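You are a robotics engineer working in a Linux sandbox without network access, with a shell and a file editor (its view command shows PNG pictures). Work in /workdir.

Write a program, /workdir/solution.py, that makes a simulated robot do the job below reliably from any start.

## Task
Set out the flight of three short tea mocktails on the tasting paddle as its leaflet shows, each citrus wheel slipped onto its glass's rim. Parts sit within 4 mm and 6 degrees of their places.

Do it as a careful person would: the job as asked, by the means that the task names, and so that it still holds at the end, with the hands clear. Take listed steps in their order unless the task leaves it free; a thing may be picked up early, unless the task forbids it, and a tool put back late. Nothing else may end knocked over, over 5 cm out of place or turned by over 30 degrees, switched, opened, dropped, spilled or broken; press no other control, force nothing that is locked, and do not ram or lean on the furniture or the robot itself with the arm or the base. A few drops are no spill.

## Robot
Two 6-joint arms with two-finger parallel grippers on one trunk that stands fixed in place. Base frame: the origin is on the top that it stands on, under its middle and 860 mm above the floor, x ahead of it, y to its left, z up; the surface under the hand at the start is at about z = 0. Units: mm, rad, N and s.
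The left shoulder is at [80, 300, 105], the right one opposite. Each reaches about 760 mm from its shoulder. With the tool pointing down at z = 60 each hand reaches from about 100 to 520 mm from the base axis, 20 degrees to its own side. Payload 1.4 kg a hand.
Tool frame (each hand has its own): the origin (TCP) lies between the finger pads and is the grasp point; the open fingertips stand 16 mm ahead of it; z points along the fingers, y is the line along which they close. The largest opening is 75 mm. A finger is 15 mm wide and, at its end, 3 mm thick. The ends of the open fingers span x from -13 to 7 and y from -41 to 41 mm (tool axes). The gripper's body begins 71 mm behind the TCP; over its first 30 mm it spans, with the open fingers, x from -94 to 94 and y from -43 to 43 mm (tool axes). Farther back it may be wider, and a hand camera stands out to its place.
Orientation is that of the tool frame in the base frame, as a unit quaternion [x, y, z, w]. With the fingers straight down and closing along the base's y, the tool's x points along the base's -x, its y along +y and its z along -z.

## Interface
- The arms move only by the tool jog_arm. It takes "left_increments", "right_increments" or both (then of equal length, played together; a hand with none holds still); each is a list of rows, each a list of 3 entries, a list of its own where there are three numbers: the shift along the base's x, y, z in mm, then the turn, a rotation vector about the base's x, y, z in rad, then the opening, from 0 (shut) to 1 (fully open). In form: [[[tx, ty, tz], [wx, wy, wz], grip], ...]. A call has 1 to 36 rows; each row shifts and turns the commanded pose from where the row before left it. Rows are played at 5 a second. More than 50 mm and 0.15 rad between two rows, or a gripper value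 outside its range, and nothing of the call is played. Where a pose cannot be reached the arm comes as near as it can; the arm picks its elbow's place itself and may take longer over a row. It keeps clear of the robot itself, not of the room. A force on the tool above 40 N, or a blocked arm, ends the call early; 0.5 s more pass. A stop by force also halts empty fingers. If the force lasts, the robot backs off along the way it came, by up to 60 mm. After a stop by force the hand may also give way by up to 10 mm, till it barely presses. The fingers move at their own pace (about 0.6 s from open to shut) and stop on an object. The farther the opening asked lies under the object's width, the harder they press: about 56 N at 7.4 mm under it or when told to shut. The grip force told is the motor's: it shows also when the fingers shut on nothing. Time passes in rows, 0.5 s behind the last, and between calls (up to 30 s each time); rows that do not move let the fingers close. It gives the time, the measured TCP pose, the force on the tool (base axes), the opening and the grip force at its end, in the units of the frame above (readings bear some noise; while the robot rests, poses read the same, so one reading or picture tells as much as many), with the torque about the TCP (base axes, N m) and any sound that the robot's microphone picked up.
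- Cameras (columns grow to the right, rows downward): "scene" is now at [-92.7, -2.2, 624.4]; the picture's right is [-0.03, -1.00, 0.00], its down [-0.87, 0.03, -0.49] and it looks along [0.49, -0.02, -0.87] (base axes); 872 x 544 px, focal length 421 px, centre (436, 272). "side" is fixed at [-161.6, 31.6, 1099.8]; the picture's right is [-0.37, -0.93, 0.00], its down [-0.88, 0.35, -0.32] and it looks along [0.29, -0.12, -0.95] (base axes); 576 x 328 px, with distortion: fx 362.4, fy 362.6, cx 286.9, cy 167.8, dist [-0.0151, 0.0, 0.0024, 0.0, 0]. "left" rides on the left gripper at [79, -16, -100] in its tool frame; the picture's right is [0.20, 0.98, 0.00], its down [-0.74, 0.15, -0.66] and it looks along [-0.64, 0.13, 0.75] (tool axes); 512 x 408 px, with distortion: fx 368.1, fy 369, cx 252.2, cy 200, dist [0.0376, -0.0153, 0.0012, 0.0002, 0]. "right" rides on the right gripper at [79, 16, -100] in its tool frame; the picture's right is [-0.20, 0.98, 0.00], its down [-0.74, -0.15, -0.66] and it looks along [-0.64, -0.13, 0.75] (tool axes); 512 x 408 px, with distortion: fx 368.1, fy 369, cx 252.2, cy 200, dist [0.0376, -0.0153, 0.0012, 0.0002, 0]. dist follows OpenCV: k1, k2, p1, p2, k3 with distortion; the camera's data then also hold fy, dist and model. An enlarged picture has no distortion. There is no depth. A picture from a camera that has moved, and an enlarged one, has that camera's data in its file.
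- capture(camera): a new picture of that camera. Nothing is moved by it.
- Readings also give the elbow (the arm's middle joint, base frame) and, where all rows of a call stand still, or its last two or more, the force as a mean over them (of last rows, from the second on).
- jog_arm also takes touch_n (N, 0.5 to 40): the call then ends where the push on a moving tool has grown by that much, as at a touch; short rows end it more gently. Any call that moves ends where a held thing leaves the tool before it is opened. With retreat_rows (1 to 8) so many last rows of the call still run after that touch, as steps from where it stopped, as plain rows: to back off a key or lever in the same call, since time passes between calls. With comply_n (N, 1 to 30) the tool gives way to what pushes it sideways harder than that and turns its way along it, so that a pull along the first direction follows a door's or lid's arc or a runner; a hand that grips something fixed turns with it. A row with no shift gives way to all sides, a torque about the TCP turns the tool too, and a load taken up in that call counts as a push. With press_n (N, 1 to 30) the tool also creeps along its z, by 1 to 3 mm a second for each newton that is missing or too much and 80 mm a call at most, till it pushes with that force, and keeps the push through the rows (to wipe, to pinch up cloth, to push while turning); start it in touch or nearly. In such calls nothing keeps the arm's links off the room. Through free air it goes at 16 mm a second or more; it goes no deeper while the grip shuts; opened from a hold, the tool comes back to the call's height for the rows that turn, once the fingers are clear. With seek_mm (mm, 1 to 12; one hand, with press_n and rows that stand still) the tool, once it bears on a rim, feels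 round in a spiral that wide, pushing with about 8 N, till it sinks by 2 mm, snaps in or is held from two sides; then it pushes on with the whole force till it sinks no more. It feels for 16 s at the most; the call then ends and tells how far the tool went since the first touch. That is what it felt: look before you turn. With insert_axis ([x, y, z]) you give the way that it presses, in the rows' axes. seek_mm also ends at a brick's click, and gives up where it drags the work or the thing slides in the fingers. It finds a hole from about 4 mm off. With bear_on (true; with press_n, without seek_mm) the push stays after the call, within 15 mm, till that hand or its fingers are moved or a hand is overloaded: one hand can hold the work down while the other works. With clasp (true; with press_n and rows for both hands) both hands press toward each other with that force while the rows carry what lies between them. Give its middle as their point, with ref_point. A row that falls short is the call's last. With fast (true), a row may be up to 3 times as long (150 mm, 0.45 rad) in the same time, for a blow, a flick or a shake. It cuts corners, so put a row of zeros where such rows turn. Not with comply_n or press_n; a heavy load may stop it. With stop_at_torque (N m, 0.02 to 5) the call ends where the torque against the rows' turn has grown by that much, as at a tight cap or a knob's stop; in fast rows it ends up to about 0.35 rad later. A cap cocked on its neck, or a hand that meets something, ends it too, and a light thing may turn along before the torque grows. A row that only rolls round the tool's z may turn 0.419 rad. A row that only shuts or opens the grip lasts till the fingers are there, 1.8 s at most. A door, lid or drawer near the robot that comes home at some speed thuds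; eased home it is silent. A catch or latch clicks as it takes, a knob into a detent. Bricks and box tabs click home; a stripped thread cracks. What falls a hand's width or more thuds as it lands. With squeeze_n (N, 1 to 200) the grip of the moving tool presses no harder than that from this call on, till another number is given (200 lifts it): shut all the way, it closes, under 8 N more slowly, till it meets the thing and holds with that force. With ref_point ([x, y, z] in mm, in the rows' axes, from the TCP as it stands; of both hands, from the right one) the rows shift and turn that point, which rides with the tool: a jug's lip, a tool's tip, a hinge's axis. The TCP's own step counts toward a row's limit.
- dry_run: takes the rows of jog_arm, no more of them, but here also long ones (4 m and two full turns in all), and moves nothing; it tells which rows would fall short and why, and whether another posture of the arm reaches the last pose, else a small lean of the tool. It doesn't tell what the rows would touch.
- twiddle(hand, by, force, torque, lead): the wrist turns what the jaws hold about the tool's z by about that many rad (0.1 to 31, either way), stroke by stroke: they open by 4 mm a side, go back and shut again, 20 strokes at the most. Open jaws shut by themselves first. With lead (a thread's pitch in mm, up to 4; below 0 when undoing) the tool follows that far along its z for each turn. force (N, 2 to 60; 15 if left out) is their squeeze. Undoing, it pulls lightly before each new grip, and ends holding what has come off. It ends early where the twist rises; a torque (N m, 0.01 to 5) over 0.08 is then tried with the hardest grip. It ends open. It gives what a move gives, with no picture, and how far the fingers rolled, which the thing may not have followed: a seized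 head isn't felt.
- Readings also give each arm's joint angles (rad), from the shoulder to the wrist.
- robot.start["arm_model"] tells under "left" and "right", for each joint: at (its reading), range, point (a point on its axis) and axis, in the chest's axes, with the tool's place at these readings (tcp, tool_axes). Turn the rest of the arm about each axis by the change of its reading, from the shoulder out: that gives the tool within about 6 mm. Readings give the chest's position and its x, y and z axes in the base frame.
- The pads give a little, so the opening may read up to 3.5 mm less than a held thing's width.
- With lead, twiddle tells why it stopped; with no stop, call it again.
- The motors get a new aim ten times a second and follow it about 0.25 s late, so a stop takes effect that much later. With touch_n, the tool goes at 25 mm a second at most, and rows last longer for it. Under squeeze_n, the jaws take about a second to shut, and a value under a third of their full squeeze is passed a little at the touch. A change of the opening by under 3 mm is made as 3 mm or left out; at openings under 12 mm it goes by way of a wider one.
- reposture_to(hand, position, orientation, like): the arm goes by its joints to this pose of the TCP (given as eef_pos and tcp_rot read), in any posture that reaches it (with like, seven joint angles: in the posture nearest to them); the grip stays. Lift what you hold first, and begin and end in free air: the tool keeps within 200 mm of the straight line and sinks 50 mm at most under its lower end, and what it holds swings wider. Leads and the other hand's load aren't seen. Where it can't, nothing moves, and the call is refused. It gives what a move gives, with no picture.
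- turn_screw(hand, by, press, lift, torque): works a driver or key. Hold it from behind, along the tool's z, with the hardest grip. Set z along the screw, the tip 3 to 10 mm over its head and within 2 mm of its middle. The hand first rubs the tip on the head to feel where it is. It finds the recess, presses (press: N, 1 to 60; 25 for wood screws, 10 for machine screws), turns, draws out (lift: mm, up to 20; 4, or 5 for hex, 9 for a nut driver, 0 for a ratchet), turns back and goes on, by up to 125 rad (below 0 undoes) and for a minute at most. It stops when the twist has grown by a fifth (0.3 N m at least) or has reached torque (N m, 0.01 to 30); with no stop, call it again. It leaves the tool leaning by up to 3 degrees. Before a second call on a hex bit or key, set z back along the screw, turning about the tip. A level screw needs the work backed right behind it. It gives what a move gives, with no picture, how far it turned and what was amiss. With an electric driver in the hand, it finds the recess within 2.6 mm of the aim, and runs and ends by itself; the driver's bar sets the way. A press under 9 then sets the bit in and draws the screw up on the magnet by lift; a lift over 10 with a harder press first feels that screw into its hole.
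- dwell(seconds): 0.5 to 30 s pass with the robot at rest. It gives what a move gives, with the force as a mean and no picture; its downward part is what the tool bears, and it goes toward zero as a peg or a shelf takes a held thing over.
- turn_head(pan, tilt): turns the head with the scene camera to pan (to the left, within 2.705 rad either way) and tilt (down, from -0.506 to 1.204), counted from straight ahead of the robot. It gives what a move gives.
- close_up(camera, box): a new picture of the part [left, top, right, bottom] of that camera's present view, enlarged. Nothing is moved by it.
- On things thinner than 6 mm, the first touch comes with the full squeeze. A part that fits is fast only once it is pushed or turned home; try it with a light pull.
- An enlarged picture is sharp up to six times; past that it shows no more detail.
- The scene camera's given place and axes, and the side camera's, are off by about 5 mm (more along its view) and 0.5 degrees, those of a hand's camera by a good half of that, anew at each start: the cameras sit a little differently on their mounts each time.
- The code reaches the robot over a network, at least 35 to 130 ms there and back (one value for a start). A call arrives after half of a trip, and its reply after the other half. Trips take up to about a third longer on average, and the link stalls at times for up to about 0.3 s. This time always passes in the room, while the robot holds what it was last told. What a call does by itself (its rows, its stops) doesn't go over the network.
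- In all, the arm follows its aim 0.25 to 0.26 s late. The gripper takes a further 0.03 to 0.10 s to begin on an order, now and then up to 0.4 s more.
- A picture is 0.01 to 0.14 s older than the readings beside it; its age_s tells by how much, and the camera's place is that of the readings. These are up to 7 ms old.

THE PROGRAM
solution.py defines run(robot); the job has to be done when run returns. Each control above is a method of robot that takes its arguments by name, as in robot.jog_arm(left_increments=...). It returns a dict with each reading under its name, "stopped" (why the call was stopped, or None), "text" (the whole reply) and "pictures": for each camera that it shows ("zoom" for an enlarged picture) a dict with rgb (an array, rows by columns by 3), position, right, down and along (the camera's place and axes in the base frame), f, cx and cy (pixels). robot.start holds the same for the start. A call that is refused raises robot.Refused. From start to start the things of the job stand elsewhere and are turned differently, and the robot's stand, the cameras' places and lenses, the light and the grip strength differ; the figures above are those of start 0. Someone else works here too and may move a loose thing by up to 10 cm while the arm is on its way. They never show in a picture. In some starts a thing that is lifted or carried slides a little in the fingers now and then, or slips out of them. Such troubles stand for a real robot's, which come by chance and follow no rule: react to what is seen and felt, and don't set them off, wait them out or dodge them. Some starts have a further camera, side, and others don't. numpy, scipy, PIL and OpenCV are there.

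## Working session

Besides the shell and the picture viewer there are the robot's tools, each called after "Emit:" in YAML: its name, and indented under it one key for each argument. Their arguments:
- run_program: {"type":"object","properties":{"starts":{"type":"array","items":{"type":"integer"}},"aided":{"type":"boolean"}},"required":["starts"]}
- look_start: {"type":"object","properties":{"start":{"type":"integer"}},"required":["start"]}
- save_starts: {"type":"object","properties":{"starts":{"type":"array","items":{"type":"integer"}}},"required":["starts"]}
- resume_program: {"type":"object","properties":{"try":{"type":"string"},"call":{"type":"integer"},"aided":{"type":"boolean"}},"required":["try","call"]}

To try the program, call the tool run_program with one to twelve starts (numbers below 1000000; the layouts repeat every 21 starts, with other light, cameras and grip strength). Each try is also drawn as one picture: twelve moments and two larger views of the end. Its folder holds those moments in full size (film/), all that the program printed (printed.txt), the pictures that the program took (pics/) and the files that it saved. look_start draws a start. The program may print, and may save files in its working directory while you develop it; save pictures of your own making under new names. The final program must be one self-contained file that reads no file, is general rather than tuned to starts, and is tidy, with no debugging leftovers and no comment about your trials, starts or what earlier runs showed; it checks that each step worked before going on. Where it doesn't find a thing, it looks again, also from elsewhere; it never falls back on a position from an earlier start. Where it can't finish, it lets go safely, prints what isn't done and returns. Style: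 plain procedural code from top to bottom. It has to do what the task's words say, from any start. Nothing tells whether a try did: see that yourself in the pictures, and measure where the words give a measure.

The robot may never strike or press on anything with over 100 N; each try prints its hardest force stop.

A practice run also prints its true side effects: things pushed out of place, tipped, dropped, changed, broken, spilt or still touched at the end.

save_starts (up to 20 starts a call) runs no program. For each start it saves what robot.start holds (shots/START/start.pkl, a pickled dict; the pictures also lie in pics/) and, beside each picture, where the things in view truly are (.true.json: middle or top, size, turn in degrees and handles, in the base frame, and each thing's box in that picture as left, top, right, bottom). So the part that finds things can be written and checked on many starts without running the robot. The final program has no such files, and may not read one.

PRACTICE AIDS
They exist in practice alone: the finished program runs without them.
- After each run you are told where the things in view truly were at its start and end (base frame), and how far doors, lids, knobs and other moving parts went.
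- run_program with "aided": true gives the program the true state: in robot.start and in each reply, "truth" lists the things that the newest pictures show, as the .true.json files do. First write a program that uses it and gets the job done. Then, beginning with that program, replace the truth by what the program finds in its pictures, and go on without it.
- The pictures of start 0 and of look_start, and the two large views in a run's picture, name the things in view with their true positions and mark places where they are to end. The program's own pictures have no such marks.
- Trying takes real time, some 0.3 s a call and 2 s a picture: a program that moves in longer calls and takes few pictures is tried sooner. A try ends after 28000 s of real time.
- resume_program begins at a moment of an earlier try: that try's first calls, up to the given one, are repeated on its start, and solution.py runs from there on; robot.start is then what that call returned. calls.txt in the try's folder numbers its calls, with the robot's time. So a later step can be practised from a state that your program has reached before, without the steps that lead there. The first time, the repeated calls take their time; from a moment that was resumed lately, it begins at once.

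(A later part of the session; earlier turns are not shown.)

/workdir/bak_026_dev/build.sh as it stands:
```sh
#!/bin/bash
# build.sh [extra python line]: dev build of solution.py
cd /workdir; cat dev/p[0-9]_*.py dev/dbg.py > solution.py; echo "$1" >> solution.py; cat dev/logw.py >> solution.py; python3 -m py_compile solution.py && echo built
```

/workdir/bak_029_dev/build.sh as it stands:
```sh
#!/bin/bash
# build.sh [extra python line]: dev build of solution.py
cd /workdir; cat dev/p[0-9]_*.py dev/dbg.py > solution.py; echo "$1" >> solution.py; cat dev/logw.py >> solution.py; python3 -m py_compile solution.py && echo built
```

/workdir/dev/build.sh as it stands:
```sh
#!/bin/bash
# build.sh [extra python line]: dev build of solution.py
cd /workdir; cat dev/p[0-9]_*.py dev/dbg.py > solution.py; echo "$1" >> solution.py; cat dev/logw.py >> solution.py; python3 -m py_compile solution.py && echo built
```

```bash
cd /workdir; tail -n +5 tmp/mockA.txt | cut -c1-220; tail -n +5 tmp/mockB.txt | cut -c1-220; bash dev/build.sh "TIME_LIMIT=2300"; mkdir -p bak_032_dev; cp dev/p[0-9]_*.py bak_032_dev/; cat dev/dbg.py | head -80
```

```text
6 f0L27/1 f1R10/0 f2R10/0 g2R10/0 g1L10/0 g0L10/0 b2L5/22 b1L35/24 b0L35/25 w0R10/6 w1R0/5 w2R10/2 c0L41/10l0 c2R41/9l1 c1R31/14l2 74s 665
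built

# ---- dev hooks
np.set_printoptions(suppress=True,linewidth=220,precision=1)
_MID={'paddle':(30,0,9),'flask':(0,0,48.5),'glass':(0,0,45),'card':(0,0,20)};TIME_LIMIT=2600
_FITS=[];_last=[None];_O={n:globals()[n] for n in 'fit_outline observe glide travel shut take_picture take set_down sits_right find open_to jog survey calibrate'.split()}
def _truth(world,thing,T):
    c=carried(pose_of(world,thing.name),_MID.get(thing.kind,(0,0,0)))
    T=[t for t in T or [] if t['name'].split()[-1]==thing.kind and (thing.kind not in('flask','wheel','card') or t['name'].startswith(thing.colour))]
    if not T: return ''
    t=min(T,key=lambda t:norm(c-t['centre']));return 'err %s tilt %s/%.1f'%(c-t['centre'],t['tilt'],lean_of(pose_of(world,thing.name))/DEG)
def fit_outline(*a):
    _last[0]=_O['fit_outline'](*a);return _last[0]
def take_picture(*a):
    p=_O['take_picture'](*a);p.call=len(_LG.L)-1;p.truth=_LG.L[-1][2].get('truth');return p
_V=Record(n=0,x=None,sup=[]);_O['verdict']=verdict
def observe(world,picture,thing):
    r0=inv(camera_pose(world,picture.camera))@pose_of(world,thing.name);sup=_O['observe'](world,picture,thing);f=_last[0];ok=None if np.isnan(sup) else bool(sup>=thing.shape.least_support)
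    _V.sup.append(sup)
    if len(_V.sup)<=_V.n:
        _V.x=world.x.copy()
        if f is not None:
            _FITS.append((picture.call,thing.name,ok,project(picture,carried(r0@nudge(f.change),f.edge[:,:3])).astype('f4')))
            print('   ',picture.camera[0],thing.name,{True:'',False:'NO',None:'NO?'}[ok],'%.2f/%d'%(f.support,f.count),f.change/spread(1,1),_truth(world,thing,picture.truth))
    return sup
def verdict(world,pictures,thing):
    _V.n=len(pictures);_V.sup=[];r=_O['verdict'](world,pictures,thing)
    if not np.array_equal(world.x,_V.x): print('    WIDE',thing.name,r,' '.join('%.2f'%v for v in _V.sup),(world.x-_V.x)[world.blocks[thing.name]]/spread(1,1),_truth(world,thing,pictures[-1].truth))
    return r
def glide(world,*a,**k):
    n=len(_LG.L);r=_O['glide'](world,*a,**k);print('  glide %.1f %.1f in %d'%(*r,len(_LG.L)-n));return r
def travel(world,hand,goal):
    _O['travel'](world,hand,goal);print('  travel',hand,pose_of(world,hand)[:3,3],'miss',pose_of(world,hand)[:3,3]-tool_at(arm_model(world,hand),goal)[:3,3])
def shut(world,hand,squeeze):
    _O['shut'](world,hand,squeeze);print('  shut',world.arms[hand].width,_LG.L[-1][2][hand+'_grasp_force'])
def open_to(world,hand,width):
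    for t in held_by(world,hand):
        if getattr(t,'aim',None): print('  release',t.name,six_of(inv(target_of(world,t.aim))@pose_of(world,t.name))/spread(1,1),'grip',carried(grip_on(world,t),FINGERTIP))
    _O['open_to'](world,hand,width)
def take(world,thing,plan):
    print('==',thing.name,thing.column,plan.hand,round(plan.cost,1),'tilt',round(np.arccos(-(plan.turn @ plan.grip)[2, 2]) / DEG),'t',_LG.L[-1][2].get('t'));_O['take'](world,thing,plan)
def set_down(world,thing,place):
    thing.aim=place;_O['set_down'](world,thing,place)
def sits_right(world,thing,place,*a):
    r=_O["sits_right"](world,thing,place,*a);off=inv(pose_of(world,place.on)@place.pose)@pose_of(world,thing.name)
    if off[0,0]<0: off=off@HALF_TURNS[1]
    print('  sits',thing.name,r,six_of(off)/spread(1,1));return r
def find(world,pictures,thing):
    _O['find'](world,pictures,thing);print('  find',thing.name,'LOST' if thing.lost else pose_of(world,thing.name)[:2,3])
def survey(world):
    print('  survey',[t.name for t in lost_things(world)][:4]);return _O['survey'](world)
def jog(world,*a,**k):
    _O['jog'](world,*a,**k);r=_LG.L[-1][2]
    if r.get('t',0)>TIME_LIMIT: raise RuntimeError('dev time limit')
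    for key in r:
        if 'sound' in key or 'heard' in key: print('  SOUND',key,r[key])
# event log for offline replay of the estimator
_EV=[];_DEPTH=[0]
def _event(name,pack):
    f=globals()[name]
    def g(world,*a,**k):
        if not _DEPTH[0]: _EV.append((name,len(_LG.L)-1,pack(world,*a,**k)))
        _DEPTH[0]+=1
        try: return f(world,*a,**k)
        finally: _DEPTH[0]-=1
    globals()[name]=g
_gone=lambda w:[t.name for t in lost_things(w)]
_event('note_readings',lambda w,r:None)
_event('put',lambda w,t,par,pose,dev:(t.name,t.kind,bool(t.stand),par,pose.copy(),np.array(dev)))
_event('loosen',lambda w,n,dev,about=np.eye(4):(n,np.array(dev),about.copy()))
_event('update',lambda w,*a:a)
_event('observe',lambda w,p,t:(p.camera,p.call,t.name,w.cameras['scene'].mount,_gone(w)))
_event('verdict',lambda w,ps,t:([(p.camera,p.call) for p in ps],None,t.name,w.cameras['scene'].mount,_gone(w)))
_event('observe_fingers',lambda w,p:(p.camera,p.call))
```

Emit:
run_program:
  starts: [70,95,97,109,99,84,85,93,100,101]
  aided: true

```text
start 70: the program ran to its end; ended at 1379 s after 1222 calls; force stops 0; side effects: none; picture: runs/032_start70/film.png
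truly, at the start (base frame, mm): tasting paddle middle [304.0, 45.0, 9.0], turned -94.0 degrees; small tulip glass middle [343.0, 436.0, 45.0], turned -83.0 degrees; ice ball middle [167.0, 19.0, 15.0], turned 43.0 degrees; orange wheel middle [405.0, -224.0, 27.0], turned -95.0 degrees; red mocktail flask middle [138.0, -249.0, 49.0], turned 16.0 degrees; red name card middle [452.0, 104.0, 26.0], turned -93.0 degrees; small tulip glass middle [425.0, 321.0, 45.0], turned -96.0 degrees; ice ball middle [193.0, 499.0, 15.0], turned -131.0 degrees; lemon wheel middle [290.0, -213.0, 27.0], turned -95.0 degrees; yellow mocktail flask middle [417.0, -316.0, 49.0], turned 60.0 degrees; yellow name card middle [448.0, 28.0, 26.0], turned -93.0 degrees; small tulip glass middle [457.0, 419.0, 45.0], turned 82.0 degrees; ice ball middle [107.0, 150.0, 15.0], turned 135.0 degrees; lime wheel middle [347.0, -218.0, 27.0], turned -95.0 degrees; green mocktail flask middle [456.0, -125.0, 49.0], turned 154.0 degrees; green name card middle [456.0, 180.0, 26.0], turned -93.0 degrees
truly, at the end (base frame, mm): tasting paddle middle [304.0, 45.0, 9.0], turned -94.0 degrees; small tulip glass middle [282.0, -23.0, 57.0], turned -130.0 degrees; ice ball middle [289.0, 76.0, 39.0], turned 98.0 degrees; orange wheel middle [294.0, 148.0, 98.0], turned -94.0 degrees; red mocktail flask middle [361.0, 171.0, 57.0], turned -154.0 degrees; red name card middle [249.0, 179.0, 28.0], turned -94.0 degrees; small tulip glass middle [295.0, 176.0, 57.0], turned -115.0 degrees; ice ball middle [281.0, -23.0, 39.0], turned 104.0 degrees; lemon wheel middle [286.0, 48.0, 98.0], turned -96.0 degrees; yellow mocktail flask middle [353.0, 71.0, 57.0], turned 116.0 degrees; yellow name card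 middle [241.0, 78.0, 28.0], turned -94.0 degrees; small tulip glass middle [288.0, 76.0, 57.0], turned 49.0 degrees; ice ball middle [294.0, 176.0, 39.0], turned 162.0 degrees; lime wheel middle [280.0, -51.0, 98.0], turned -97.0 degrees; green mocktail flask middle [347.0, -28.0, 57.0], turned -180.0 degrees; green name card middle [235.0, -21.0, 28.0], turned -93.0 degrees

start 95: the program ran to its end; ended at 1273 s after 1154 calls; force stops 0; side effects: none; picture: runs/032_start95/film.png
truly, at the start (base frame, mm): tasting paddle middle [316.0, 75.0, 9.0], turned -89.0 degrees; small tulip glass middle [354.0, 541.0, 45.0], turned 42.0 degrees; ice ball middle [346.0, 354.0, 15.0], turned 5.0 degrees; orange wheel middle [371.0, -181.0, 27.0], turned -87.0 degrees; red mocktail flask middle [469.0, -93.0, 49.0], turned 35.0 degrees; red name card middle [435.0, 69.0, 26.0], turned -91.0 degrees; small tulip glass middle [178.0, 217.0, 45.0], turned 129.0 degrees; ice ball middle [461.0, 261.0, 15.0], turned 26.0 degrees; lemon wheel middle [255.0, -187.0, 27.0], turned -87.0 degrees; yellow mocktail flask middle [97.0, -20.0, 49.0], turned -177.0 degrees; yellow name card middle [435.0, -7.0, 26.0], turned -91.0 degrees; small tulip glass middle [428.0, 358.0, 45.0], turned -59.0 degrees; ice ball middle [382.0, 466.0, 15.0], turned -103.0 degrees; lime wheel middle [313.0, -184.0, 27.0], turned -87.0 degrees; green mocktail flask middle [389.0, -286.0, 49.0], turned 51.0 degrees; green name card middle [436.0, 145.0, 26.0], turned -91.0 degrees
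truly, at the end (base frame, mm): tasting paddle middle [316.0, 75.0, 9.0], turned -89.0 degrees; small tulip glass middle [297.0, 105.0, 57.0], turned -46.0 degrees; ice ball middle [300.0, 5.0, 39.0], turned -69.0 degrees; orange wheel middle [294.0, 177.0, 98.0], turned -89.0 degrees; red mocktail flask middle [360.0, 205.0, 57.0], turned 22.0 degrees; red name card middle [248.0, 202.0, 28.0], turned -89.0 degrees; small tulip glass middle [294.0, 204.0, 57.0], turned 129.0 degrees; ice ball middle [295.0, 205.0, 39.0], turned 13.0 degrees; lemon wheel middle [299.0, 77.0, 98.0], turned -84.0 degrees; yellow mocktail flask middle [362.0, 106.0, 57.0], turned -116.0 degrees; yellow name card middle [251.0, 103.0, 28.0], turned -89.0 degrees; small tulip glass middle [299.0, 5.0, 57.0], turned -87.0 degrees; ice ball middle [297.0, 104.0, 39.0], turned 173.0 degrees; lime wheel middle [301.0, -22.0, 98.0], turned -87.0 degrees; green mocktail flask middle [365.0, 6.0, 57.0], turned 83.0 degrees; green name card middle [253.0, 4.0, 28.0], turned -89.0 degrees

start 97: the program ran to its end; ended at 1330 s after 1137 calls; force stops 0; side effects: none; picture: runs/032_start97/film.png
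truly, at the start (base frame, mm): tasting paddle middle [298.0, -55.0, 9.0], turned -93.0 degrees; small tulip glass middle [367.0, 204.0, 45.0], turned -33.0 degrees; ice ball middle [138.0, 32.0, 15.0], turned -41.0 degrees; orange wheel middle [353.0, -292.0, 27.0], turned -91.0 degrees; red mocktail flask middle [312.0, -425.0, 49.0], turned -5.0 degrees; red name card middle [437.0, -33.0, 26.0], turned -86.0 degrees; small tulip glass middle [215.0, 395.0, 45.0], turned -154.0 degrees; ice ball middle [144.0, 332.0, 15.0], turned 2.0 degrees; lemon wheel middle [237.0, -290.0, 27.0], turned -91.0 degrees; yellow mocktail flask middle [454.0, -201.0, 49.0], turned 91.0 degrees; yellow name card middle [442.0, -109.0, 26.0], turned -86.0 degrees; small tulip glass middle [310.0, 305.0, 45.0], turned 118.0 degrees; ice ball middle [110.0, 93.0, 15.0], turned -171.0 degrees; lime wheel middle [295.0, -291.0, 27.0], turned -91.0 degrees; green mocktail flask middle [162.0, -332.0, 49.0], turned 141.0 degrees; green name card middle [431.0, 43.0, 26.0], turned -86.0 degrees
truly, at the end (base frame, mm): tasting paddle middle [298.0, -55.0, 9.0], turned -93.0 degrees; small tulip glass middle [276.0, -124.0, 57.0], turned -65.0 degrees; ice ball middle [275.0, -124.0, 39.0], turned -102.0 degrees; orange wheel middle [285.0, 48.0, 98.0], turned -94.0 degrees; red mocktail flask middle [351.0, 72.0, 57.0], turned 83.0 degrees; red name card middle [240.0, 78.0, 28.0], turned -93.0 degrees; small tulip glass middle [286.0, 75.0, 57.0], turned 143.0 degrees; ice ball middle [285.0, 75.0, 39.0], turned -95.0 degrees; lemon wheel middle [280.0, -52.0, 98.0], turned -93.0 degrees; yellow mocktail flask middle [347.0, -27.0, 57.0], turned 119.0 degrees; yellow name card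 middle [234.0, -22.0, 28.0], turned -93.0 degrees; small tulip glass middle [282.0, -24.0, 57.0], turned 41.0 degrees; ice ball middle [282.0, -24.0, 39.0], turned -158.0 degrees; lime wheel middle [274.0, -151.0, 98.0], turned -95.0 degrees; green mocktail flask middle [343.0, -127.0, 57.0], turned 168.0 degrees; green name card middle [231.0, -122.0, 28.0], turned -93.0 degrees

start 109: the program ran to its end; ended at 1344 s after 1171 calls; force stops 0; side effects: none; picture: runs/032_start109/film.png
truly, at the start (base frame, mm): tasting paddle middle [325.0, 94.0, 9.0], turned -94.0 degrees; small tulip glass middle [340.0, 538.0, 45.0], turned 80.0 degrees; ice ball middle [147.0, 429.0, 15.0], turned 83.0 degrees; orange wheel middle [376.0, -222.0, 27.0], turned -112.0 degrees; red mocktail flask middle [161.0, -88.0, 49.0], turned -161.0 degrees; red name card middle [452.0, 151.0, 26.0], turned -91.0 degrees; small tulip glass middle [446.0, 472.0, 45.0], turned 67.0 degrees; ice ball middle [144.0, 133.0, 15.0], turned -141.0 degrees; lemon wheel middle [269.0, -178.0, 27.0], turned -112.0 degrees; yellow mocktail flask middle [222.0, -306.0, 49.0], turned 146.0 degrees; yellow name card middle [451.0, 75.0, 26.0], turned -91.0 degrees; small tulip glass middle [466.0, 358.0, 45.0], turned 27.0 degrees; ice ball middle [390.0, 342.0, 15.0], turned -116.0 degrees; lime wheel middle [323.0, -200.0, 27.0], turned -112.0 degrees; green mocktail flask middle [319.0, -310.0, 49.0], turned -142.0 degrees; green name card middle [454.0, 227.0, 26.0], turned -91.0 degrees
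truly, at the end (base frame, mm): tasting paddle middle [325.0, 94.0, 9.0], turned -94.0 degrees; small tulip glass middle [302.0, 26.0, 57.0], turned 1.0 degrees; ice ball middle [317.0, 219.0, 39.0], turned -18.0 degrees; orange wheel middle [315.0, 197.0, 98.0], turned 88.0 degrees; red mocktail flask middle [381.0, 220.0, 57.0], turned -90.0 degrees; red name card middle [269.0, 227.0, 28.0], turned -93.0 degrees; small tulip glass middle [316.0, 225.0, 57.0], turned 32.0 degrees; ice ball middle [301.0, 26.0, 39.0], turned -115.0 degrees; lemon wheel middle [307.0, 97.0, 98.0], turned -93.0 degrees; yellow mocktail flask middle [374.0, 121.0, 57.0], turned -113.0 degrees; yellow name card middle [263.0, 128.0, 28.0], turned -94.0 degrees; small tulip glass middle [308.0, 125.0, 57.0], turned 8.0 degrees; ice ball middle [308.0, 125.0, 39.0], turned -148.0 degrees; lime wheel middle [300.0, -2.0, 98.0], turned -95.0 degrees; green mocktail flask middle [368.0, 21.0, 57.0], turned -116.0 degrees; green name card middle [256.0, 29.0, 28.0], turned -93.0 degrees

start 99: the program ran to its end; ended at 1416 s after 1185 calls; force stops 0; side effects: none; picture: runs/032_start99/film.png
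truly, at the start (base frame, mm): tasting paddle middle [302.0, 78.0, 9.0], turned -87.0 degrees; small tulip glass middle [122.0, 190.0, 45.0], turned 44.0 degrees; ice ball middle [322.0, 535.0, 15.0], turned -118.0 degrees; orange wheel middle [346.0, -198.0, 27.0], turned -91.0 degrees; red mocktail flask middle [100.0, -143.0, 49.0], turned -129.0 degrees; red name card middle [444.0, 91.0, 26.0], turned -91.0 degrees; small tulip glass middle [452.0, 525.0, 45.0], turned -92.0 degrees; ice ball middle [385.0, 448.0, 15.0], turned 119.0 degrees; lemon wheel middle [230.0, -197.0, 27.0], turned -91.0 degrees; yellow mocktail flask middle [453.0, -119.0, 49.0], turned -25.0 degrees; yellow name card middle [442.0, 15.0, 26.0], turned -91.0 degrees; small tulip glass middle [337.0, 342.0, 45.0], turned 104.0 degrees; ice ball middle [321.0, 414.0, 15.0], turned -108.0 degrees; lime wheel middle [288.0, -197.0, 27.0], turned -91.0 degrees; green mocktail flask middle [462.0, -304.0, 49.0], turned -142.0 degrees; green name card middle [445.0, 167.0, 26.0], turned -91.0 degrees
truly, at the end (base frame, mm): tasting paddle middle [302.0, 78.0, 9.0], turned -87.0 degrees; small tulip glass middle [277.0, 206.0, 57.0], turned 63.0 degrees; ice ball middle [282.0, 106.0, 39.0], turned 141.0 degrees; orange wheel middle [281.0, 179.0, 98.0], turned 95.0 degrees; red mocktail flask middle [343.0, 211.0, 57.0], turned -107.0 degrees; red name card middle [230.0, 203.0, 28.0], turned -87.0 degrees; small tulip glass middle [281.0, 107.0, 57.0], turned -164.0 degrees; ice ball middle [277.0, 206.0, 39.0], turned 77.0 degrees; lemon wheel middle [283.0, 80.0, 98.0], turned -86.0 degrees; yellow mocktail flask middle [348.0, 110.0, 57.0], turned 9.0 degrees; yellow name card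 middle [237.0, 104.0, 28.0], turned -87.0 degrees; small tulip glass middle [288.0, 7.0, 57.0], turned 77.0 degrees; ice ball middle [288.0, 6.0, 39.0], turned 168.0 degrees; lime wheel middle [290.0, -21.0, 98.0], turned -88.0 degrees; green mocktail flask middle [353.0, 11.0, 57.0], turned -109.0 degrees; green name card middle [241.0, 4.0, 28.0], turned -87.0 degrees

start 84: the program ran to its end; ended at 1446 s after 1244 calls; force stops 0; side effects: none; picture: runs/032_start84/film.png
truly, at the start (base frame, mm): tasting paddle middle [332.0, -9.0, 9.0], turned -92.0 degrees; small tulip glass middle [400.0, 229.0, 45.0], turned -12.0 degrees; ice ball middle [319.0, 243.0, 15.0], turned 102.0 degrees; orange wheel middle [335.0, -280.0, 27.0], turned -88.0 degrees; red mocktail flask middle [66.0, -104.0, 49.0], turned 22.0 degrees; red name card middle [460.0, 15.0, 26.0], turned -90.0 degrees; small tulip glass middle [317.0, 351.0, 45.0], turned -83.0 degrees; ice ball middle [382.0, 454.0, 15.0], turned -25.0 degrees; lemon wheel middle [219.0, -285.0, 27.0], turned -88.0 degrees; yellow mocktail flask middle [268.0, -449.0, 49.0], turned 3.0 degrees; yellow name card middle [459.0, -61.0, 26.0], turned -90.0 degrees; small tulip glass middle [398.0, 318.0, 45.0], turned -80.0 degrees; ice ball middle [107.0, 103.0, 15.0], turned 100.0 degrees; lime wheel middle [277.0, -283.0, 27.0], turned -88.0 degrees; green mocktail flask middle [446.0, -297.0, 49.0], turned 177.0 degrees; green name card middle [460.0, 91.0, 26.0], turned -90.0 degrees
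truly, at the end (base frame, mm): tasting paddle middle [332.0, -9.0, 9.0], turned -92.0 degrees; small tulip glass middle [315.0, 22.0, 57.0], turned 16.0 degrees; ice ball middle [314.0, 24.0, 39.0], turned 39.0 degrees; orange wheel middle [317.0, 94.0, 98.0], turned -91.0 degrees; red mocktail flask middle [385.0, 118.0, 57.0], turned -84.0 degrees; red name card middle [273.0, 123.0, 28.0], turned -92.0 degrees; small tulip glass middle [312.0, -78.0, 57.0], turned -114.0 degrees; ice ball middle [318.0, 121.0, 39.0], turned -89.0 degrees; lemon wheel middle [314.0, -5.0, 98.0], turned -91.0 degrees; yellow mocktail flask middle [381.0, 19.0, 57.0], turned 76.0 degrees; yellow name card middle [270.0, 23.0, 28.0], turned -93.0 degrees; small tulip glass middle [319.0, 122.0, 57.0], turned -96.0 degrees; ice ball middle [311.0, -78.0, 39.0], turned 99.0 degrees; lime wheel middle [310.0, -105.0, 98.0], turned -92.0 degrees; green mocktail flask middle [378.0, -81.0, 57.0], turned -124.0 degrees; green name card middle [266.0, -76.0, 28.0], turned -92.0 degrees

start 85: the program ran to its end; ended at 1306 s after 1142 calls; force stops 0; side effects: none; picture: runs/032_start85/film.png
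truly, at the start (base frame, mm): tasting paddle middle [336.0, -129.0, 9.0], turned -90.0 degrees; small tulip glass middle [404.0, 177.0, 45.0], turned -92.0 degrees; ice ball middle [346.0, 250.0, 15.0], turned 98.0 degrees; orange wheel middle [352.0, -373.0, 27.0], turned -64.0 degrees; red mocktail flask middle [160.0, -533.0, 49.0], turned -164.0 degrees; red name card middle [462.0, -79.0, 26.0], turned -89.0 degrees; small tulip glass middle [435.0, 304.0, 45.0], turned -161.0 degrees; ice ball middle [456.0, 80.0, 15.0], turned -115.0 degrees; lemon wheel middle [247.0, -423.0, 27.0], turned -64.0 degrees; yellow mocktail flask middle [139.0, -449.0, 49.0], turned -2.0 degrees; yellow name card middle [463.0, -155.0, 26.0], turned -89.0 degrees; small tulip glass middle [72.0, 83.0, 45.0], turned -179.0 degrees; ice ball middle [136.0, -112.0, 15.0], turned 19.0 degrees; lime wheel middle [299.0, -398.0, 27.0], turned -64.0 degrees; green mocktail flask middle [459.0, -491.0, 49.0], turned -157.0 degrees; green name card middle [461.0, -3.0, 26.0], turned -89.0 degrees
truly, at the end (base frame, mm): tasting paddle middle [336.0, -129.0, 9.0], turned -90.0 degrees; small tulip glass middle [319.0, 2.0, 57.0], turned -95.0 degrees; ice ball middle [317.0, -98.0, 39.0], turned 51.0 degrees; orange wheel middle [318.0, -26.0, 98.0], turned -89.0 degrees; red mocktail flask middle [384.0, 0.0, 57.0], turned -40.0 degrees; red name card middle [273.0, 2.0, 28.0], turned -90.0 degrees; small tulip glass middle [317.0, -98.0, 57.0], turned 153.0 degrees; ice ball middle [319.0, 3.0, 39.0], turned -100.0 degrees; lemon wheel middle [316.0, -126.0, 98.0], turned -89.0 degrees; yellow mocktail flask middle [383.0, -99.0, 57.0], turned 118.0 degrees; yellow name card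 middle [273.0, -98.0, 28.0], turned -90.0 degrees; small tulip glass middle [318.0, -199.0, 57.0], turned 165.0 degrees; ice ball middle [317.0, -198.0, 39.0], turned -13.0 degrees; lime wheel middle [317.0, -226.0, 98.0], turned -87.0 degrees; green mocktail flask middle [382.0, -199.0, 57.0], turned -143.0 degrees; green name card middle [271.0, -198.0, 28.0], turned -90.0 degrees

start 93: the program ran to its end; ended at 1384 s after 1198 calls; force stops 0; side effects: none; picture: runs/032_start93/film.png
truly, at the start (base frame, mm): tasting paddle middle [272.0, -112.0, 9.0], turned -97.0 degrees; small tulip glass middle [303.0, 145.0, 45.0], turned -171.0 degrees; ice ball middle [377.0, 147.0, 15.0], turned 147.0 degrees; orange wheel middle [383.0, -352.0, 27.0], turned -87.0 degrees; red mocktail flask middle [168.0, -499.0, 49.0], turned -95.0 degrees; red name card middle [431.0, -23.0, 26.0], turned -88.0 degrees; small tulip glass middle [296.0, 299.0, 45.0], turned 90.0 degrees; ice ball middle [136.0, -100.0, 15.0], turned -14.0 degrees; lemon wheel middle [267.0, -358.0, 27.0], turned -87.0 degrees; yellow mocktail flask middle [444.0, -484.0, 49.0], turned 144.0 degrees; yellow name card middle [434.0, -99.0, 26.0], turned -88.0 degrees; small tulip glass middle [398.0, 259.0, 45.0], turned 130.0 degrees; ice ball middle [132.0, 187.0, 15.0], turned -129.0 degrees; lime wheel middle [325.0, -355.0, 27.0], turned -87.0 degrees; green mocktail flask middle [301.0, -441.0, 49.0], turned -9.0 degrees; green name card middle [429.0, 53.0, 26.0], turned -88.0 degrees
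truly, at the end (base frame, mm): tasting paddle middle [272.0, -112.0, 9.0], turned -97.0 degrees; small tulip glass middle [246.0, -179.0, 57.0], turned 153.0 degrees; ice ball middle [270.0, 20.0, 39.0], turned 80.0 degrees; orange wheel middle [266.0, -8.0, 98.0], turned -99.0 degrees; red mocktail flask middle [335.0, 11.0, 57.0], turned 5.0 degrees; red name card middle [224.0, 25.0, 28.0], turned -97.0 degrees; small tulip glass middle [258.0, -79.0, 57.0], turned 45.0 degrees; ice ball middle [247.0, -179.0, 39.0], turned -80.0 degrees; lemon wheel middle [255.0, -107.0, 98.0], turned -100.0 degrees; yellow mocktail flask middle [324.0, -88.0, 57.0], turned -177.0 degrees; yellow name card middle [212.0, -74.0, 28.0], turned -97.0 degrees; small tulip glass middle [270.0, 20.0, 57.0], turned 109.0 degrees; ice ball middle [258.0, -80.0, 39.0], turned -164.0 degrees; lime wheel middle [243.0, -207.0, 98.0], turned -96.0 degrees; green mocktail flask middle [312.0, -186.0, 57.0], turned 44.0 degrees; green name card middle [200.0, -173.0, 28.0], turned -97.0 degrees

start 100: the program ran to its end; ended at 1327 s after 1198 calls; force stops 0; side effects: none; picture: runs/032_start100/film.png
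truly, at the start (base frame, mm): tasting paddle middle [321.0, -106.0, 9.0], turned -93.0 degrees; small tulip glass middle [442.0, 278.0, 45.0], turned -20.0 degrees; ice ball middle [360.0, 234.0, 15.0], turned 102.0 degrees; orange wheel middle [461.0, -373.0, 27.0], turned -90.0 degrees; red mocktail flask middle [270.0, -485.0, 49.0], turned 144.0 degrees; red name card middle [449.0, -125.0, 26.0], turned -89.0 degrees; small tulip glass middle [99.0, 32.0, 45.0], turned 81.0 degrees; ice ball middle [188.0, -27.0, 15.0], turned 175.0 degrees; lemon wheel middle [345.0, -373.0, 27.0], turned -90.0 degrees; yellow mocktail flask middle [402.0, -460.0, 49.0], turned -102.0 degrees; yellow name card middle [451.0, -201.0, 26.0], turned -89.0 degrees; small tulip glass middle [349.0, 156.0, 45.0], turned -131.0 degrees; ice ball middle [456.0, 60.0, 15.0], turned 45.0 degrees; lime wheel middle [403.0, -373.0, 27.0], turned -90.0 degrees; green mocktail flask middle [191.0, -174.0, 49.0], turned 23.0 degrees; green name card middle [447.0, -49.0, 26.0], turned -89.0 degrees
truly, at the end (base frame, mm): tasting paddle middle [321.0, -106.0, 9.0], turned -93.0 degrees; small tulip glass middle [304.0, -74.0, 57.0], turned -68.0 degrees; ice ball middle [305.0, -74.0, 39.0], turned 53.0 degrees; orange wheel middle [309.0, -2.0, 98.0], turned -93.0 degrees; red mocktail flask middle [377.0, 21.0, 57.0], turned -163.0 degrees; red name card middle [264.0, 27.0, 28.0], turned -93.0 degrees; small tulip glass middle [310.0, 26.0, 57.0], turned 136.0 degrees; ice ball middle [299.0, -174.0, 39.0], turned 111.0 degrees; lemon wheel middle [303.0, -101.0, 98.0], turned -95.0 degrees; yellow mocktail flask middle [370.0, -78.0, 57.0], turned -74.0 degrees; yellow name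 card middle [258.0, -72.0, 28.0], turned -93.0 degrees; small tulip glass middle [299.0, -174.0, 57.0], turned -165.0 degrees; ice ball middle [311.0, 27.0, 39.0], turned 57.0 degrees; lime wheel middle [298.0, -202.0, 98.0], turned -92.0 degrees; green mocktail flask middle [364.0, -178.0, 57.0], turned 20.0 degrees; green name card middle [252.0, -172.0, 28.0], turned -93.0 degrees

start 101: the program ran to its end; ended at 1299 s after 1150 calls; force stops 0; side effects: none; picture: runs/032_start101/film.png
truly, at the start (base frame, mm): tasting paddle middle [289.0, -25.0, 9.0], turned -88.0 degrees; small tulip glass middle [264.0, 445.0, 45.0], turned -172.0 degrees; ice ball middle [168.0, 294.0, 15.0], turned -95.0 degrees; orange wheel middle [374.0, -289.0, 27.0], turned -94.0 degrees; red mocktail flask middle [408.0, -427.0, 49.0], turned 149.0 degrees; red name card middle [459.0, -18.0, 26.0], turned -90.0 degrees; small tulip glass middle [313.0, 263.0, 45.0], turned 84.0 degrees; ice ball middle [383.0, 384.0, 15.0], turned 147.0 degrees; lemon wheel middle [258.0, -281.0, 27.0], turned -94.0 degrees; yellow mocktail flask middle [418.0, -196.0, 49.0], turned 153.0 degrees; yellow name card middle [459.0, -94.0, 26.0], turned -90.0 degrees; small tulip glass middle [149.0, 94.0, 45.0], turned 131.0 degrees; ice ball middle [445.0, 176.0, 15.0], turned -175.0 degrees; lime wheel middle [316.0, -285.0, 27.0], turned -94.0 degrees; green mocktail flask middle [232.0, -391.0, 49.0], turned 40.0 degrees; green name card middle [459.0, 58.0, 26.0], turned -90.0 degrees
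truly, at the end (base frame, mm): tasting paddle middle [289.0, -25.0, 9.0], turned -88.0 degrees; small tulip glass middle [270.0, 5.0, 57.0], turned 55.0 degrees; ice ball middle [265.0, 105.0, 39.0], turned -166.0 degrees; orange wheel middle [267.0, 78.0, 98.0], turned -90.0 degrees; red mocktail flask middle [332.0, 107.0, 57.0], turned -135.0 degrees; red name card middle [221.0, 104.0, 28.0], turned -88.0 degrees; small tulip glass middle [266.0, 105.0, 57.0], turned 70.0 degrees; ice ball middle [273.0, -94.0, 39.0], turned 70.0 degrees; lemon wheel middle [270.0, -22.0, 98.0], turned -90.0 degrees; yellow mocktail flask middle [335.0, 7.0, 57.0], turned 170.0 degrees; yellow name card middle [224.0, 3.0, 28.0], turned -88.0 degrees; small tulip glass middle [274.0, -95.0, 57.0], turned 88.0 degrees; ice ball middle [270.0, 6.0, 39.0], turned 127.0 degrees; lime wheel middle [274.0, -122.0, 98.0], turned -89.0 degrees; green mocktail flask middle [339.0, -93.0, 57.0], turned 101.0 degrees; green name card middle [227.0, -97.0, 28.0], turned -88.0 degrees
```

```bash
cd /workdir; export OMP_NUM_THREADS=1 OPENBLAS_NUM_THREADS=1; python3 dev/judge.py 032 2>&1 | cut -c1-260; python3 tmp/b1.py 032 2>&1 | cut -c1-260; for d in runs/032_*; do echo $d $(grep -h "Trying again\|does not sit\|no longer\|Not \|slipped\|cannot" $d/log.txt | cut -c1-110 | tr '\n' '|'); done
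```

```text
70 f 1/0 2/0 1/0 | g 0/0 0/0 1/0 | b 1 1 1 | w 1/14+0 1/13-2 1/13-3 | c 0/0 2/4 1/0
      [100] Trying again: the red flask did not go in.
      [154] Trying again: the lime wheel is not where it was.
84 f 1/0 1/0 1/0 | g 0/0 1/0 0/0 | b 1 3 1 | w 1/14+1 1/14+1 1/13+0 | c 0/0 1/0 1/0
      [193] Trying again: the green flask is not where it was.
      [1015] The red card does not sit right; setting it again.
85 f 1/0 2/0 3/0 | g 1/0 2/0 0/0 | b 2 2 2 | w 1/14+1 2/14+1 1/13+3 | c 1/0 1/4 1/0
      [99] Trying again: the lemon wheel is not where it was.
      [1117] The yellow card does not sit right; setting it again.
      [1117] Trying again: no way is found to take the yellow card again, so it stays as it is.
93 f 1/0 1/0 2/0 | g 1/0 1/0 0/0 | b 1 0 1 | w 1/14-2 0/13-3 1/14+1 | c 0/0 0/0 1/0
      [247] Trying again: the ball 16 is not where it was.
      [723] The ball 14 cannot be made out on its place, nor anywhere else.
95 f 3/0 2/0 1/0 | g 2/0 1/0 1/0 | b 1 1 1 | w 3/13+0 1/13+5 1/14+2 | c 3/0 1/0 0/0
97 f 3/0 1/0 1/0 | g 1/0 0/0 1/0 | b 2 0 2 | w 1/13-1 1/13+0 1/13-2 | c 1/0 2/3 1/0
99 f 1/0 1/0 1/0 | g 1/0 2/0 0/0 | b 1 1 1 | w 2/13+2 1/13+1 1/13-1 | c 2/0 1/0 1/0
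      [65] Trying again: the left arm was stopped: stopped in row 5 (left hand): the held thing left the tool; the commanded pose is now
      [67] The red flask has slipped out of the fingers.
100 f 1/0 1/0 2/0 | g 1/0 1/0 1/0 | b 2 1 1 | w 1/14+0 1/14-2 0/14+1 | c 0/0 1/0 2/0
      [60] Trying again: the right arm was stopped: stopped in row 5 (right hand): the held thing left the tool; the commanded pose is n
      [62] The red flask has slipped out of the fingers.
101 f 1/0 2/0 1/0 | g 1/0 1/0 1/0 | b 2 2 2 | w 1/14-2 1/13-2 1/14-1 | c 1/0 0/0 1/0
      [691] The ball 15 cannot be made out on its place, nor anywhere else.
109 f 2/0 2/0 1/0 | g 0/0 1/0 1/0 | b 6 1 2 | w 1/13+2 1/13+1 1/13-1 | c 2/0 1/0 1/0
start70 initial [1.0, 1.0, 1.0]
start84 initial [2.0, 1.0, 1.0]
start85 initial [0.0, 1.0, 1.0]
start93 initial [0.0, 1.0, 1.0]
start95 initial [1.0, 1.0, 1.0]
start97 initial [1.0, 1.0, 0.0]
start99 initial [1.0, 0.0, 1.0]
tart100 initial [1.0, 0.0, 1.0]
tart101 initial [1.0, 1.0, 1.0]
tart109 754 release 757 orange wheel ball [ 0. -1.] [ 1. -9.] wheel z 110.0 r 30.0 tilt 13 gtilt [0, 0, 0, 0, 0, 1, 0, 1, 1]
tart109 initial [1.0, 1.0, 0.0]
runs/032_start100 [60] Trying again: the right arm was stopped: stopped in row 5 (right hand): the held thing left the tool; the|[62] The red flask has slipped out of the fingers.|
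runs/032_start101 [691] The ball 15 cannot be made out on its place, nor anywhere else.|
runs/032_start109
runs/032_start70 [100] Trying again: the red flask did not go in.|[154] Trying again: the lime wheel is not where it was.|
runs/032_start84 [193] Trying again: the green flask is not where it was.|[1015] The red card does not sit right; setting it again.|
runs/032_start85 [99] Trying again: the lemon wheel is not where it was.|[1117] The yellow card does not sit right; setting it again.|[1117] Trying again: no way is found to take the yellow card again, so it stays as it is.|
runs/032_start93 [247] Trying again: the ball 16 is not where it was.|[723] The ball 14 cannot be made out on its place, nor anywhere else.|
runs/032_start95
runs/032_start97
runs/032_start99 [65] Trying again: the left arm was stopped: stopped in row 5 (left hand): the held thing left the tool; the c|[67] The red flask has slipped out of the fingers.|
```

```bash
cd /workdir; export OMP_NUM_THREADS=1 OPENBLAS_NUM_THREADS=1
awk '/== orange wheel/,/sits orange wheel/' runs/032_start109/log.txt | cut -c1-170 | tail -42; head -30 tmp/w4.py
```

```text
[701]   glide -0.6 0.7 in 8
    r orange wheel  0.68/160 [ 0.2 -0.7 -0.2 -1.6 -0.2 -0.7] err [-10.1  -1.4   0.5] tilt 0/1.3
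[705]   travel right [307.3 180.6 142.4] miss [-0.5 -6.7 -0.4]
    r orange wheel  0.65/160 [ 0.1  0.1 -0.1 -0.1 -0.1 -0.1] err [-8.   2.5 -0.7] tilt 12/12.3
    r paddle  0.35/38 [-1.2  1.   0.7  0.2  0.2  0.1] err [-9.1 -0.3 -0. ] tilt 0/0.0
    s paddle  0.39/17 [ 0.  0. -0.  0. -0. -0.] err [-9.1 -0.3 -0. ] tilt 0/0.0
    r glass 5  0.35/126 [-0.5  0.3  0.4 -0.1  0.  -0. ] err [-8.8 -0.6 -0. ] tilt 0/0.0
    s glass 5  0.65/91 [-0.  0.  0.  0. -0. -0.] err [-8.8 -0.6 -0. ] tilt 0/0.0
    r orange wheel  0.46/160 [-0.  0.  0. -0. -0.  0.] err [-10.2   1.7  -1.9] tilt 12/12.1
[718]   glide -1.6 0.3 in 10
    r paddle  0.29/35 [-0.4 -0.3  0.9  0.   0.1 -0. ] err [-9.2 -0.2 -0. ] tilt 0/0.0
    s paddle  0.35/15 [ 0.  0. -0.  0. -0. -0.] err [-9.2 -0.2 -0. ] tilt 0/0.0
    r glass 5  0.38/118 [-0.4  0.4  0.5  0.   0.  -0. ] err [-8.8 -0.5 -0. ] tilt 0/0.0
    s glass 5  0.62/64 [ 0.  0. -0.  0. -0. -0.] err [-8.8 -0.5 -0. ] tilt 0/0.0
    r orange wheel  0.47/162 [-0.  0. -0. -0. -0. -0.] err [-10.1   1.8  -2.3] tilt 13/12.8
[734]   glide -5.1 0.5 in 14
    r paddle  0.36/31 [-0.8  0.3  0.3  0.1  0.1 -0. ] err [-9.2 -0.1 -0. ] tilt 0/0.0
    s paddle  0.46/15 [ 0.  0. -0.  0. -0. -0.] err [-9.2 -0.1 -0. ] tilt 0/0.0
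    r glass 5  0.38/118 [-0.2  0.3  0.4 -0.   0.   0. ] err [-8.9 -0.5 -0. ] tilt 0/0.0
    s glass 5  0.58/56 [-0.  0. -0.  0. -0. -0.] err [-8.9 -0.5 -0. ] tilt 0/0.0
    r orange wheel  0.46/161 [-0.  0. -0. -0. -0.  0.] err [-10.2   1.7  -2.1] tilt 13/12.7
[740]   glide -4.2 0.4 in 4
    r paddle  0.36/32 [ 0.   0.3 -0.2  0.  -0.  -0. ] err [-9.2 -0.1 -0. ] tilt 0/0.0
    s paddle  0.41/14 [ 0. -0. -0.  0.  0.  0.] err [-9.2 -0.  -0. ] tilt 0/0.0
    r glass 5  0.35/120 [-0.1  0.3  0.3 -0.   0.  -0. ] err [-8.9 -0.4 -0. ] tilt 0/0.0
    s glass 5  0.59/55 [ 0.  0. -0.  0. -0. -0.] err [-8.9 -0.4 -0. ] tilt 0/0.0
    r orange wheel  0.47/160 [-0.  0. -0. -0. -0.  0.] err [-9.9  1.6 -2.4] tilt 13/13.1
[755]   glide -0.9 0.3 in 13
    r paddle  0.23/20 [-1.7 -0.2  0.6  0.1  0.2  0.1] err [-9.2 -0.  -0. ] tilt 0/0.0
    s paddle  0.43/20 [ 0. -0. -0.  0. -0.  0.] err [-9.3  0.  -0. ] tilt 0/0.0
    r glass 5  0.37/111 [-0.1 -0.4 -0.5 -0.  -0.   0. ] err [-9.   0.6 -0. ] tilt 1/0.0
    s glass 5  0.47/41 [ 0.  0. -0.  0. -0. -0.] err [-8.9  0.6 -0. ] tilt 1/0.0
[757]     WIDE glass 5 True 0.37 0.47 0.45 0.64 0.67 0.45 [-0.1 -0.2  0.7 -0.6  0.8  0. ] err [-8.7  0.   0.7] tilt 1/1.0
    r orange wheel  0.44/160 [ 0.   0.1 -0.2 -0.5 -0.1 -0. ] err [-9.4  1.2 -1.6] tilt 13/13.1
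[757]   release orange wheel [ -0.6  -0.2  -1.7  -1.2  -2.  179.9] grip [  2.8  -1.9 -13.2]
[766]   glide 0.7 0.9 in 8
    r paddle  0.28/16 [-0.7  1.6  0.3  0.2  0.2 -0.1] err [-9.3  0.  -0. ] tilt 0/0.0
    s paddle  0.45/36 [ 0.  0. -0.  0.  0.  0.] err [-9.3  0.  -0. ] tilt 0/0.0
    r glass 5  0.44/124 [-0.2  0.7  0.8  0.  -0.1 -0.1] err [-8.7 -0.8  0.7] tilt 0/0.9
    s glass 5  0.57/81 [-0.1  0.   0.  -0.   0.  -0. ] err [-8.7 -0.7  0.7] tilt 0/0.9
    r orange wheel  0.35/190 [ 0.4 -0.8 -0.7  0.  -0.1  1.2] err [-8.3  0.3  0.3] tilt 13/13.8
[768]   sits orange wheel True [-0.4  0.8 -0.6 -0.   0.1  1.2]
"per-step mouth offsets of the wheel's slit against glass tilt"
import sys,glob,pickle,re,numpy as np
rows=[]
for d in sorted(sum([glob.glob('/workdir/runs/%s*'%a) for a in sys.argv[1:]],[])):
    try: L=pickle.load(open(d+'/log.pkl','rb'));txt=open(d+'/log.txt').read()
    except Exception: continue
    TT=[r['truth'] for n,k,r in L if len(r.get('truth',[]))>12]
    if not TT: continue
    for a,name in re.findall(r'\[(\d+)\]\s+release (\w+ wheel)',txt):
        a=int(a);g0=None;b0=None;seq=[]
        for i in range(a-30,a):
            if L[i][0]!='jog_arm': continue
            T=L[i][2]['truth'];w=[t for t in T if t['name']==name];G=[t for t in T if t['name'].endswith('glass')]
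            if not w or not G: continue
            w=w[0];g=min(G,key=lambda g:np.linalg.norm(np.subtract(g['centre'],w['centre'])))
            if np.linalg.norm(np.subtract(g['centre'],w['centre'])[:2])>45: continue
            if g0 is None: g0=np.array(g['centre'],float)
            v=np.subtract(w['centre'],g0);r=np.hypot(*v[:2]);z=v[2]+45
            B=[t for t in T if 'ball' in t['name'] and np.linalg.norm(np.subtract(t['centre'],g0)[:2])<20]
            b=np.subtract(B[0]['centre'],g0)[:2]@unit if 0 else (np.subtract(B[0]['centre'],g0)[:2]@v[:2]/r if B else 0)
            if b0 is None: b0=b
            if z<112: seq.append((r-(27+(z-86.4)*np.tan(np.radians(13))),w['tilt'],z,g['tilt'],b-b0))
        if len(seq)>2:
            A=np.array(seq);hit=np.flatnonzero((A[:,3]>0)|(abs(A[:,4])>2.5));k=hit[0]+1 if len(hit) else len(A)
            m=A[max(0,k-4):k].mean(0);rows.append((m[0]-12*np.radians(m[1]-13),m[0],m[1],A[k-1,2],len(hit)>0,A[-1,4],d[-11:]+name[:2]))
rows.sort()
print(len(rows));print('no touch:',' '.join('%+.1f'%r[0] for r in rows if not r[4]))
for r in rows:
    if r[4]: print('touch m%+.1f o%+.1f l%.0f z%.0f ball %+.0f'%(r[0],r[1],r[2],r[3],r[5]),r[6])
```

```bash
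cd /workdir; cat tmp/w2.py; cat tmp/w3.py; grep -n "WHEEL\|wheel" dev/p2_shapes.py
```

```text
import sys,glob,pickle,re,numpy as np
for d in sorted(sum([glob.glob('/workdir/runs/%s*'%a) for a in sys.argv[1:]],[])):
    L=pickle.load(open(d+'/log.pkl','rb'));txt=open(d+'/log.txt').read();out=[]
    for a,name in re.findall(r'\[(\d+)\]\s+release (\w+ wheel)',txt):
        a=int(a);rows=[];gt=[]
        for i in range(a-22,a+1):
            if L[i][0]!='jog_arm': continue
            T=L[i][2]['truth'];w=[t for t in T if t['name']==name];G=[t for t in T if t['name'].endswith('glass')]
            if not w or not G: continue
            w=w[0];g=min(G,key=lambda g:np.linalg.norm(np.subtract(g['centre'],w['centre'])));v=np.subtract(w['centre'],g['centre']);r=np.hypot(*v[:2]);z=v[2]+45
            if r>45 or z>112: continue
            rows.append((r-(27+(z-86.4)*np.tan(np.radians(13))),w['tilt'],z));gt.append(g['tilt'])
        if len(rows)>2:
            R=np.array(rows);o=R[:,0].mean();t=R[:,1].mean();out.append('%+.1f m%+.1f l%d g%d'%(o,o-16*np.radians(t-13),round(t),max(gt)))
    print(d[-11:],' | '.join(out))
import sys,glob,pickle,re,numpy as np
from collections import defaultdict
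S=defaultdict(list)
for d in sorted(sum([glob.glob('/workdir/runs/%s*'%a) for a in sys.argv[1:]],[])):
    L=pickle.load(open(d+'/log.pkl','rb'));txt=open(d+'/log.txt').read();out=[]
    p=[t for t in [r['truth'] for n,k,r in L if len(r.get('truth',[]))>12][-1] if 'paddle' in t['name']][0];an=np.radians(p['yaw']);R=np.array([[np.cos(an),-np.sin(an),0],[np.sin(an),np.cos(an),0],[0,0,1]])
    for a,name,v in re.findall(r'\[(\d+)\]\s+release (\w+ wheel) \[([^\]]*)\]',txt):
        a=int(a);rows=[];gt=[];v=[float(x) for x in v.split()]
        tl=re.findall(r'== %s \d (\w+) \S+ tilt (\d+)'%name,txt)[-1]
        for i in range(a-24,a+8):
            if L[i][0]!='jog_arm': continue
            T=L[i][2]['truth'];w=[t for t in T if t['name']==name];G=[t for t in T if t['name'].endswith('glass')]
            if not w or not G: continue
            w=w[0];g=min(G,key=lambda g:np.linalg.norm(np.subtract(g['centre'],w['centre'])));u=np.subtract(w['centre'],g['centre'])@R;r=np.hypot(*u[:2]);z=u[2]+45
            yaw=(w['yaw']-p['yaw']+90)%180-90
            if r>45 or z>112: continue
            if i<a: rows.append((r-(27+(z-86.4)*np.tan(np.radians(13))),u[1],w['tilt'],yaw,z));gt.append(g['tilt'])
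            else: end=(r-27,u[1],w['tilt'],yaw)
        if len(rows)>2:
            A=np.array(rows);m=A[-4:].mean(0);S[name].append((m[0]-v[0],m[1]-v[1],v[0],v[1],A[:,0].std(),m[0],end[0]))
            out.append('%s%s e%+.1f,%+.1f t%+.1f,%+.1f y%+.0f z%.0f>%+.0f,%+.0f%s'%(name[:2],tl[1],v[0],v[1],m[0],m[1],m[3],A[-1,4]-86.4,end[1],end[3],' G' if max(gt) else ''))
    print(d[-11:-8],d[-2:],' | '.join(out))
np.set_printoptions(precision=2,suppress=True)
for k,v in S.items(): print(k,'bias r,t; est r,t; jitter; true r; seat',np.mean(v,0),np.std(v,0))
138:# The share of its width that a wheel keeps between the fingers.
139:WHEEL_SQUASH = 0.963
142:def wheel_outline(eye):
143:    """The wheel's faces look along y, and its slit opens downward."""
211:    "wheel": Record(outline=wheel_outline, slack=0.2, least_score=0.38, least_support=0.25, height=27.5,
224:          ("wheel", "lemon"), ("wheel", "lime"), ("wheel", "orange"), *[("ball", "white")] * 3]
```

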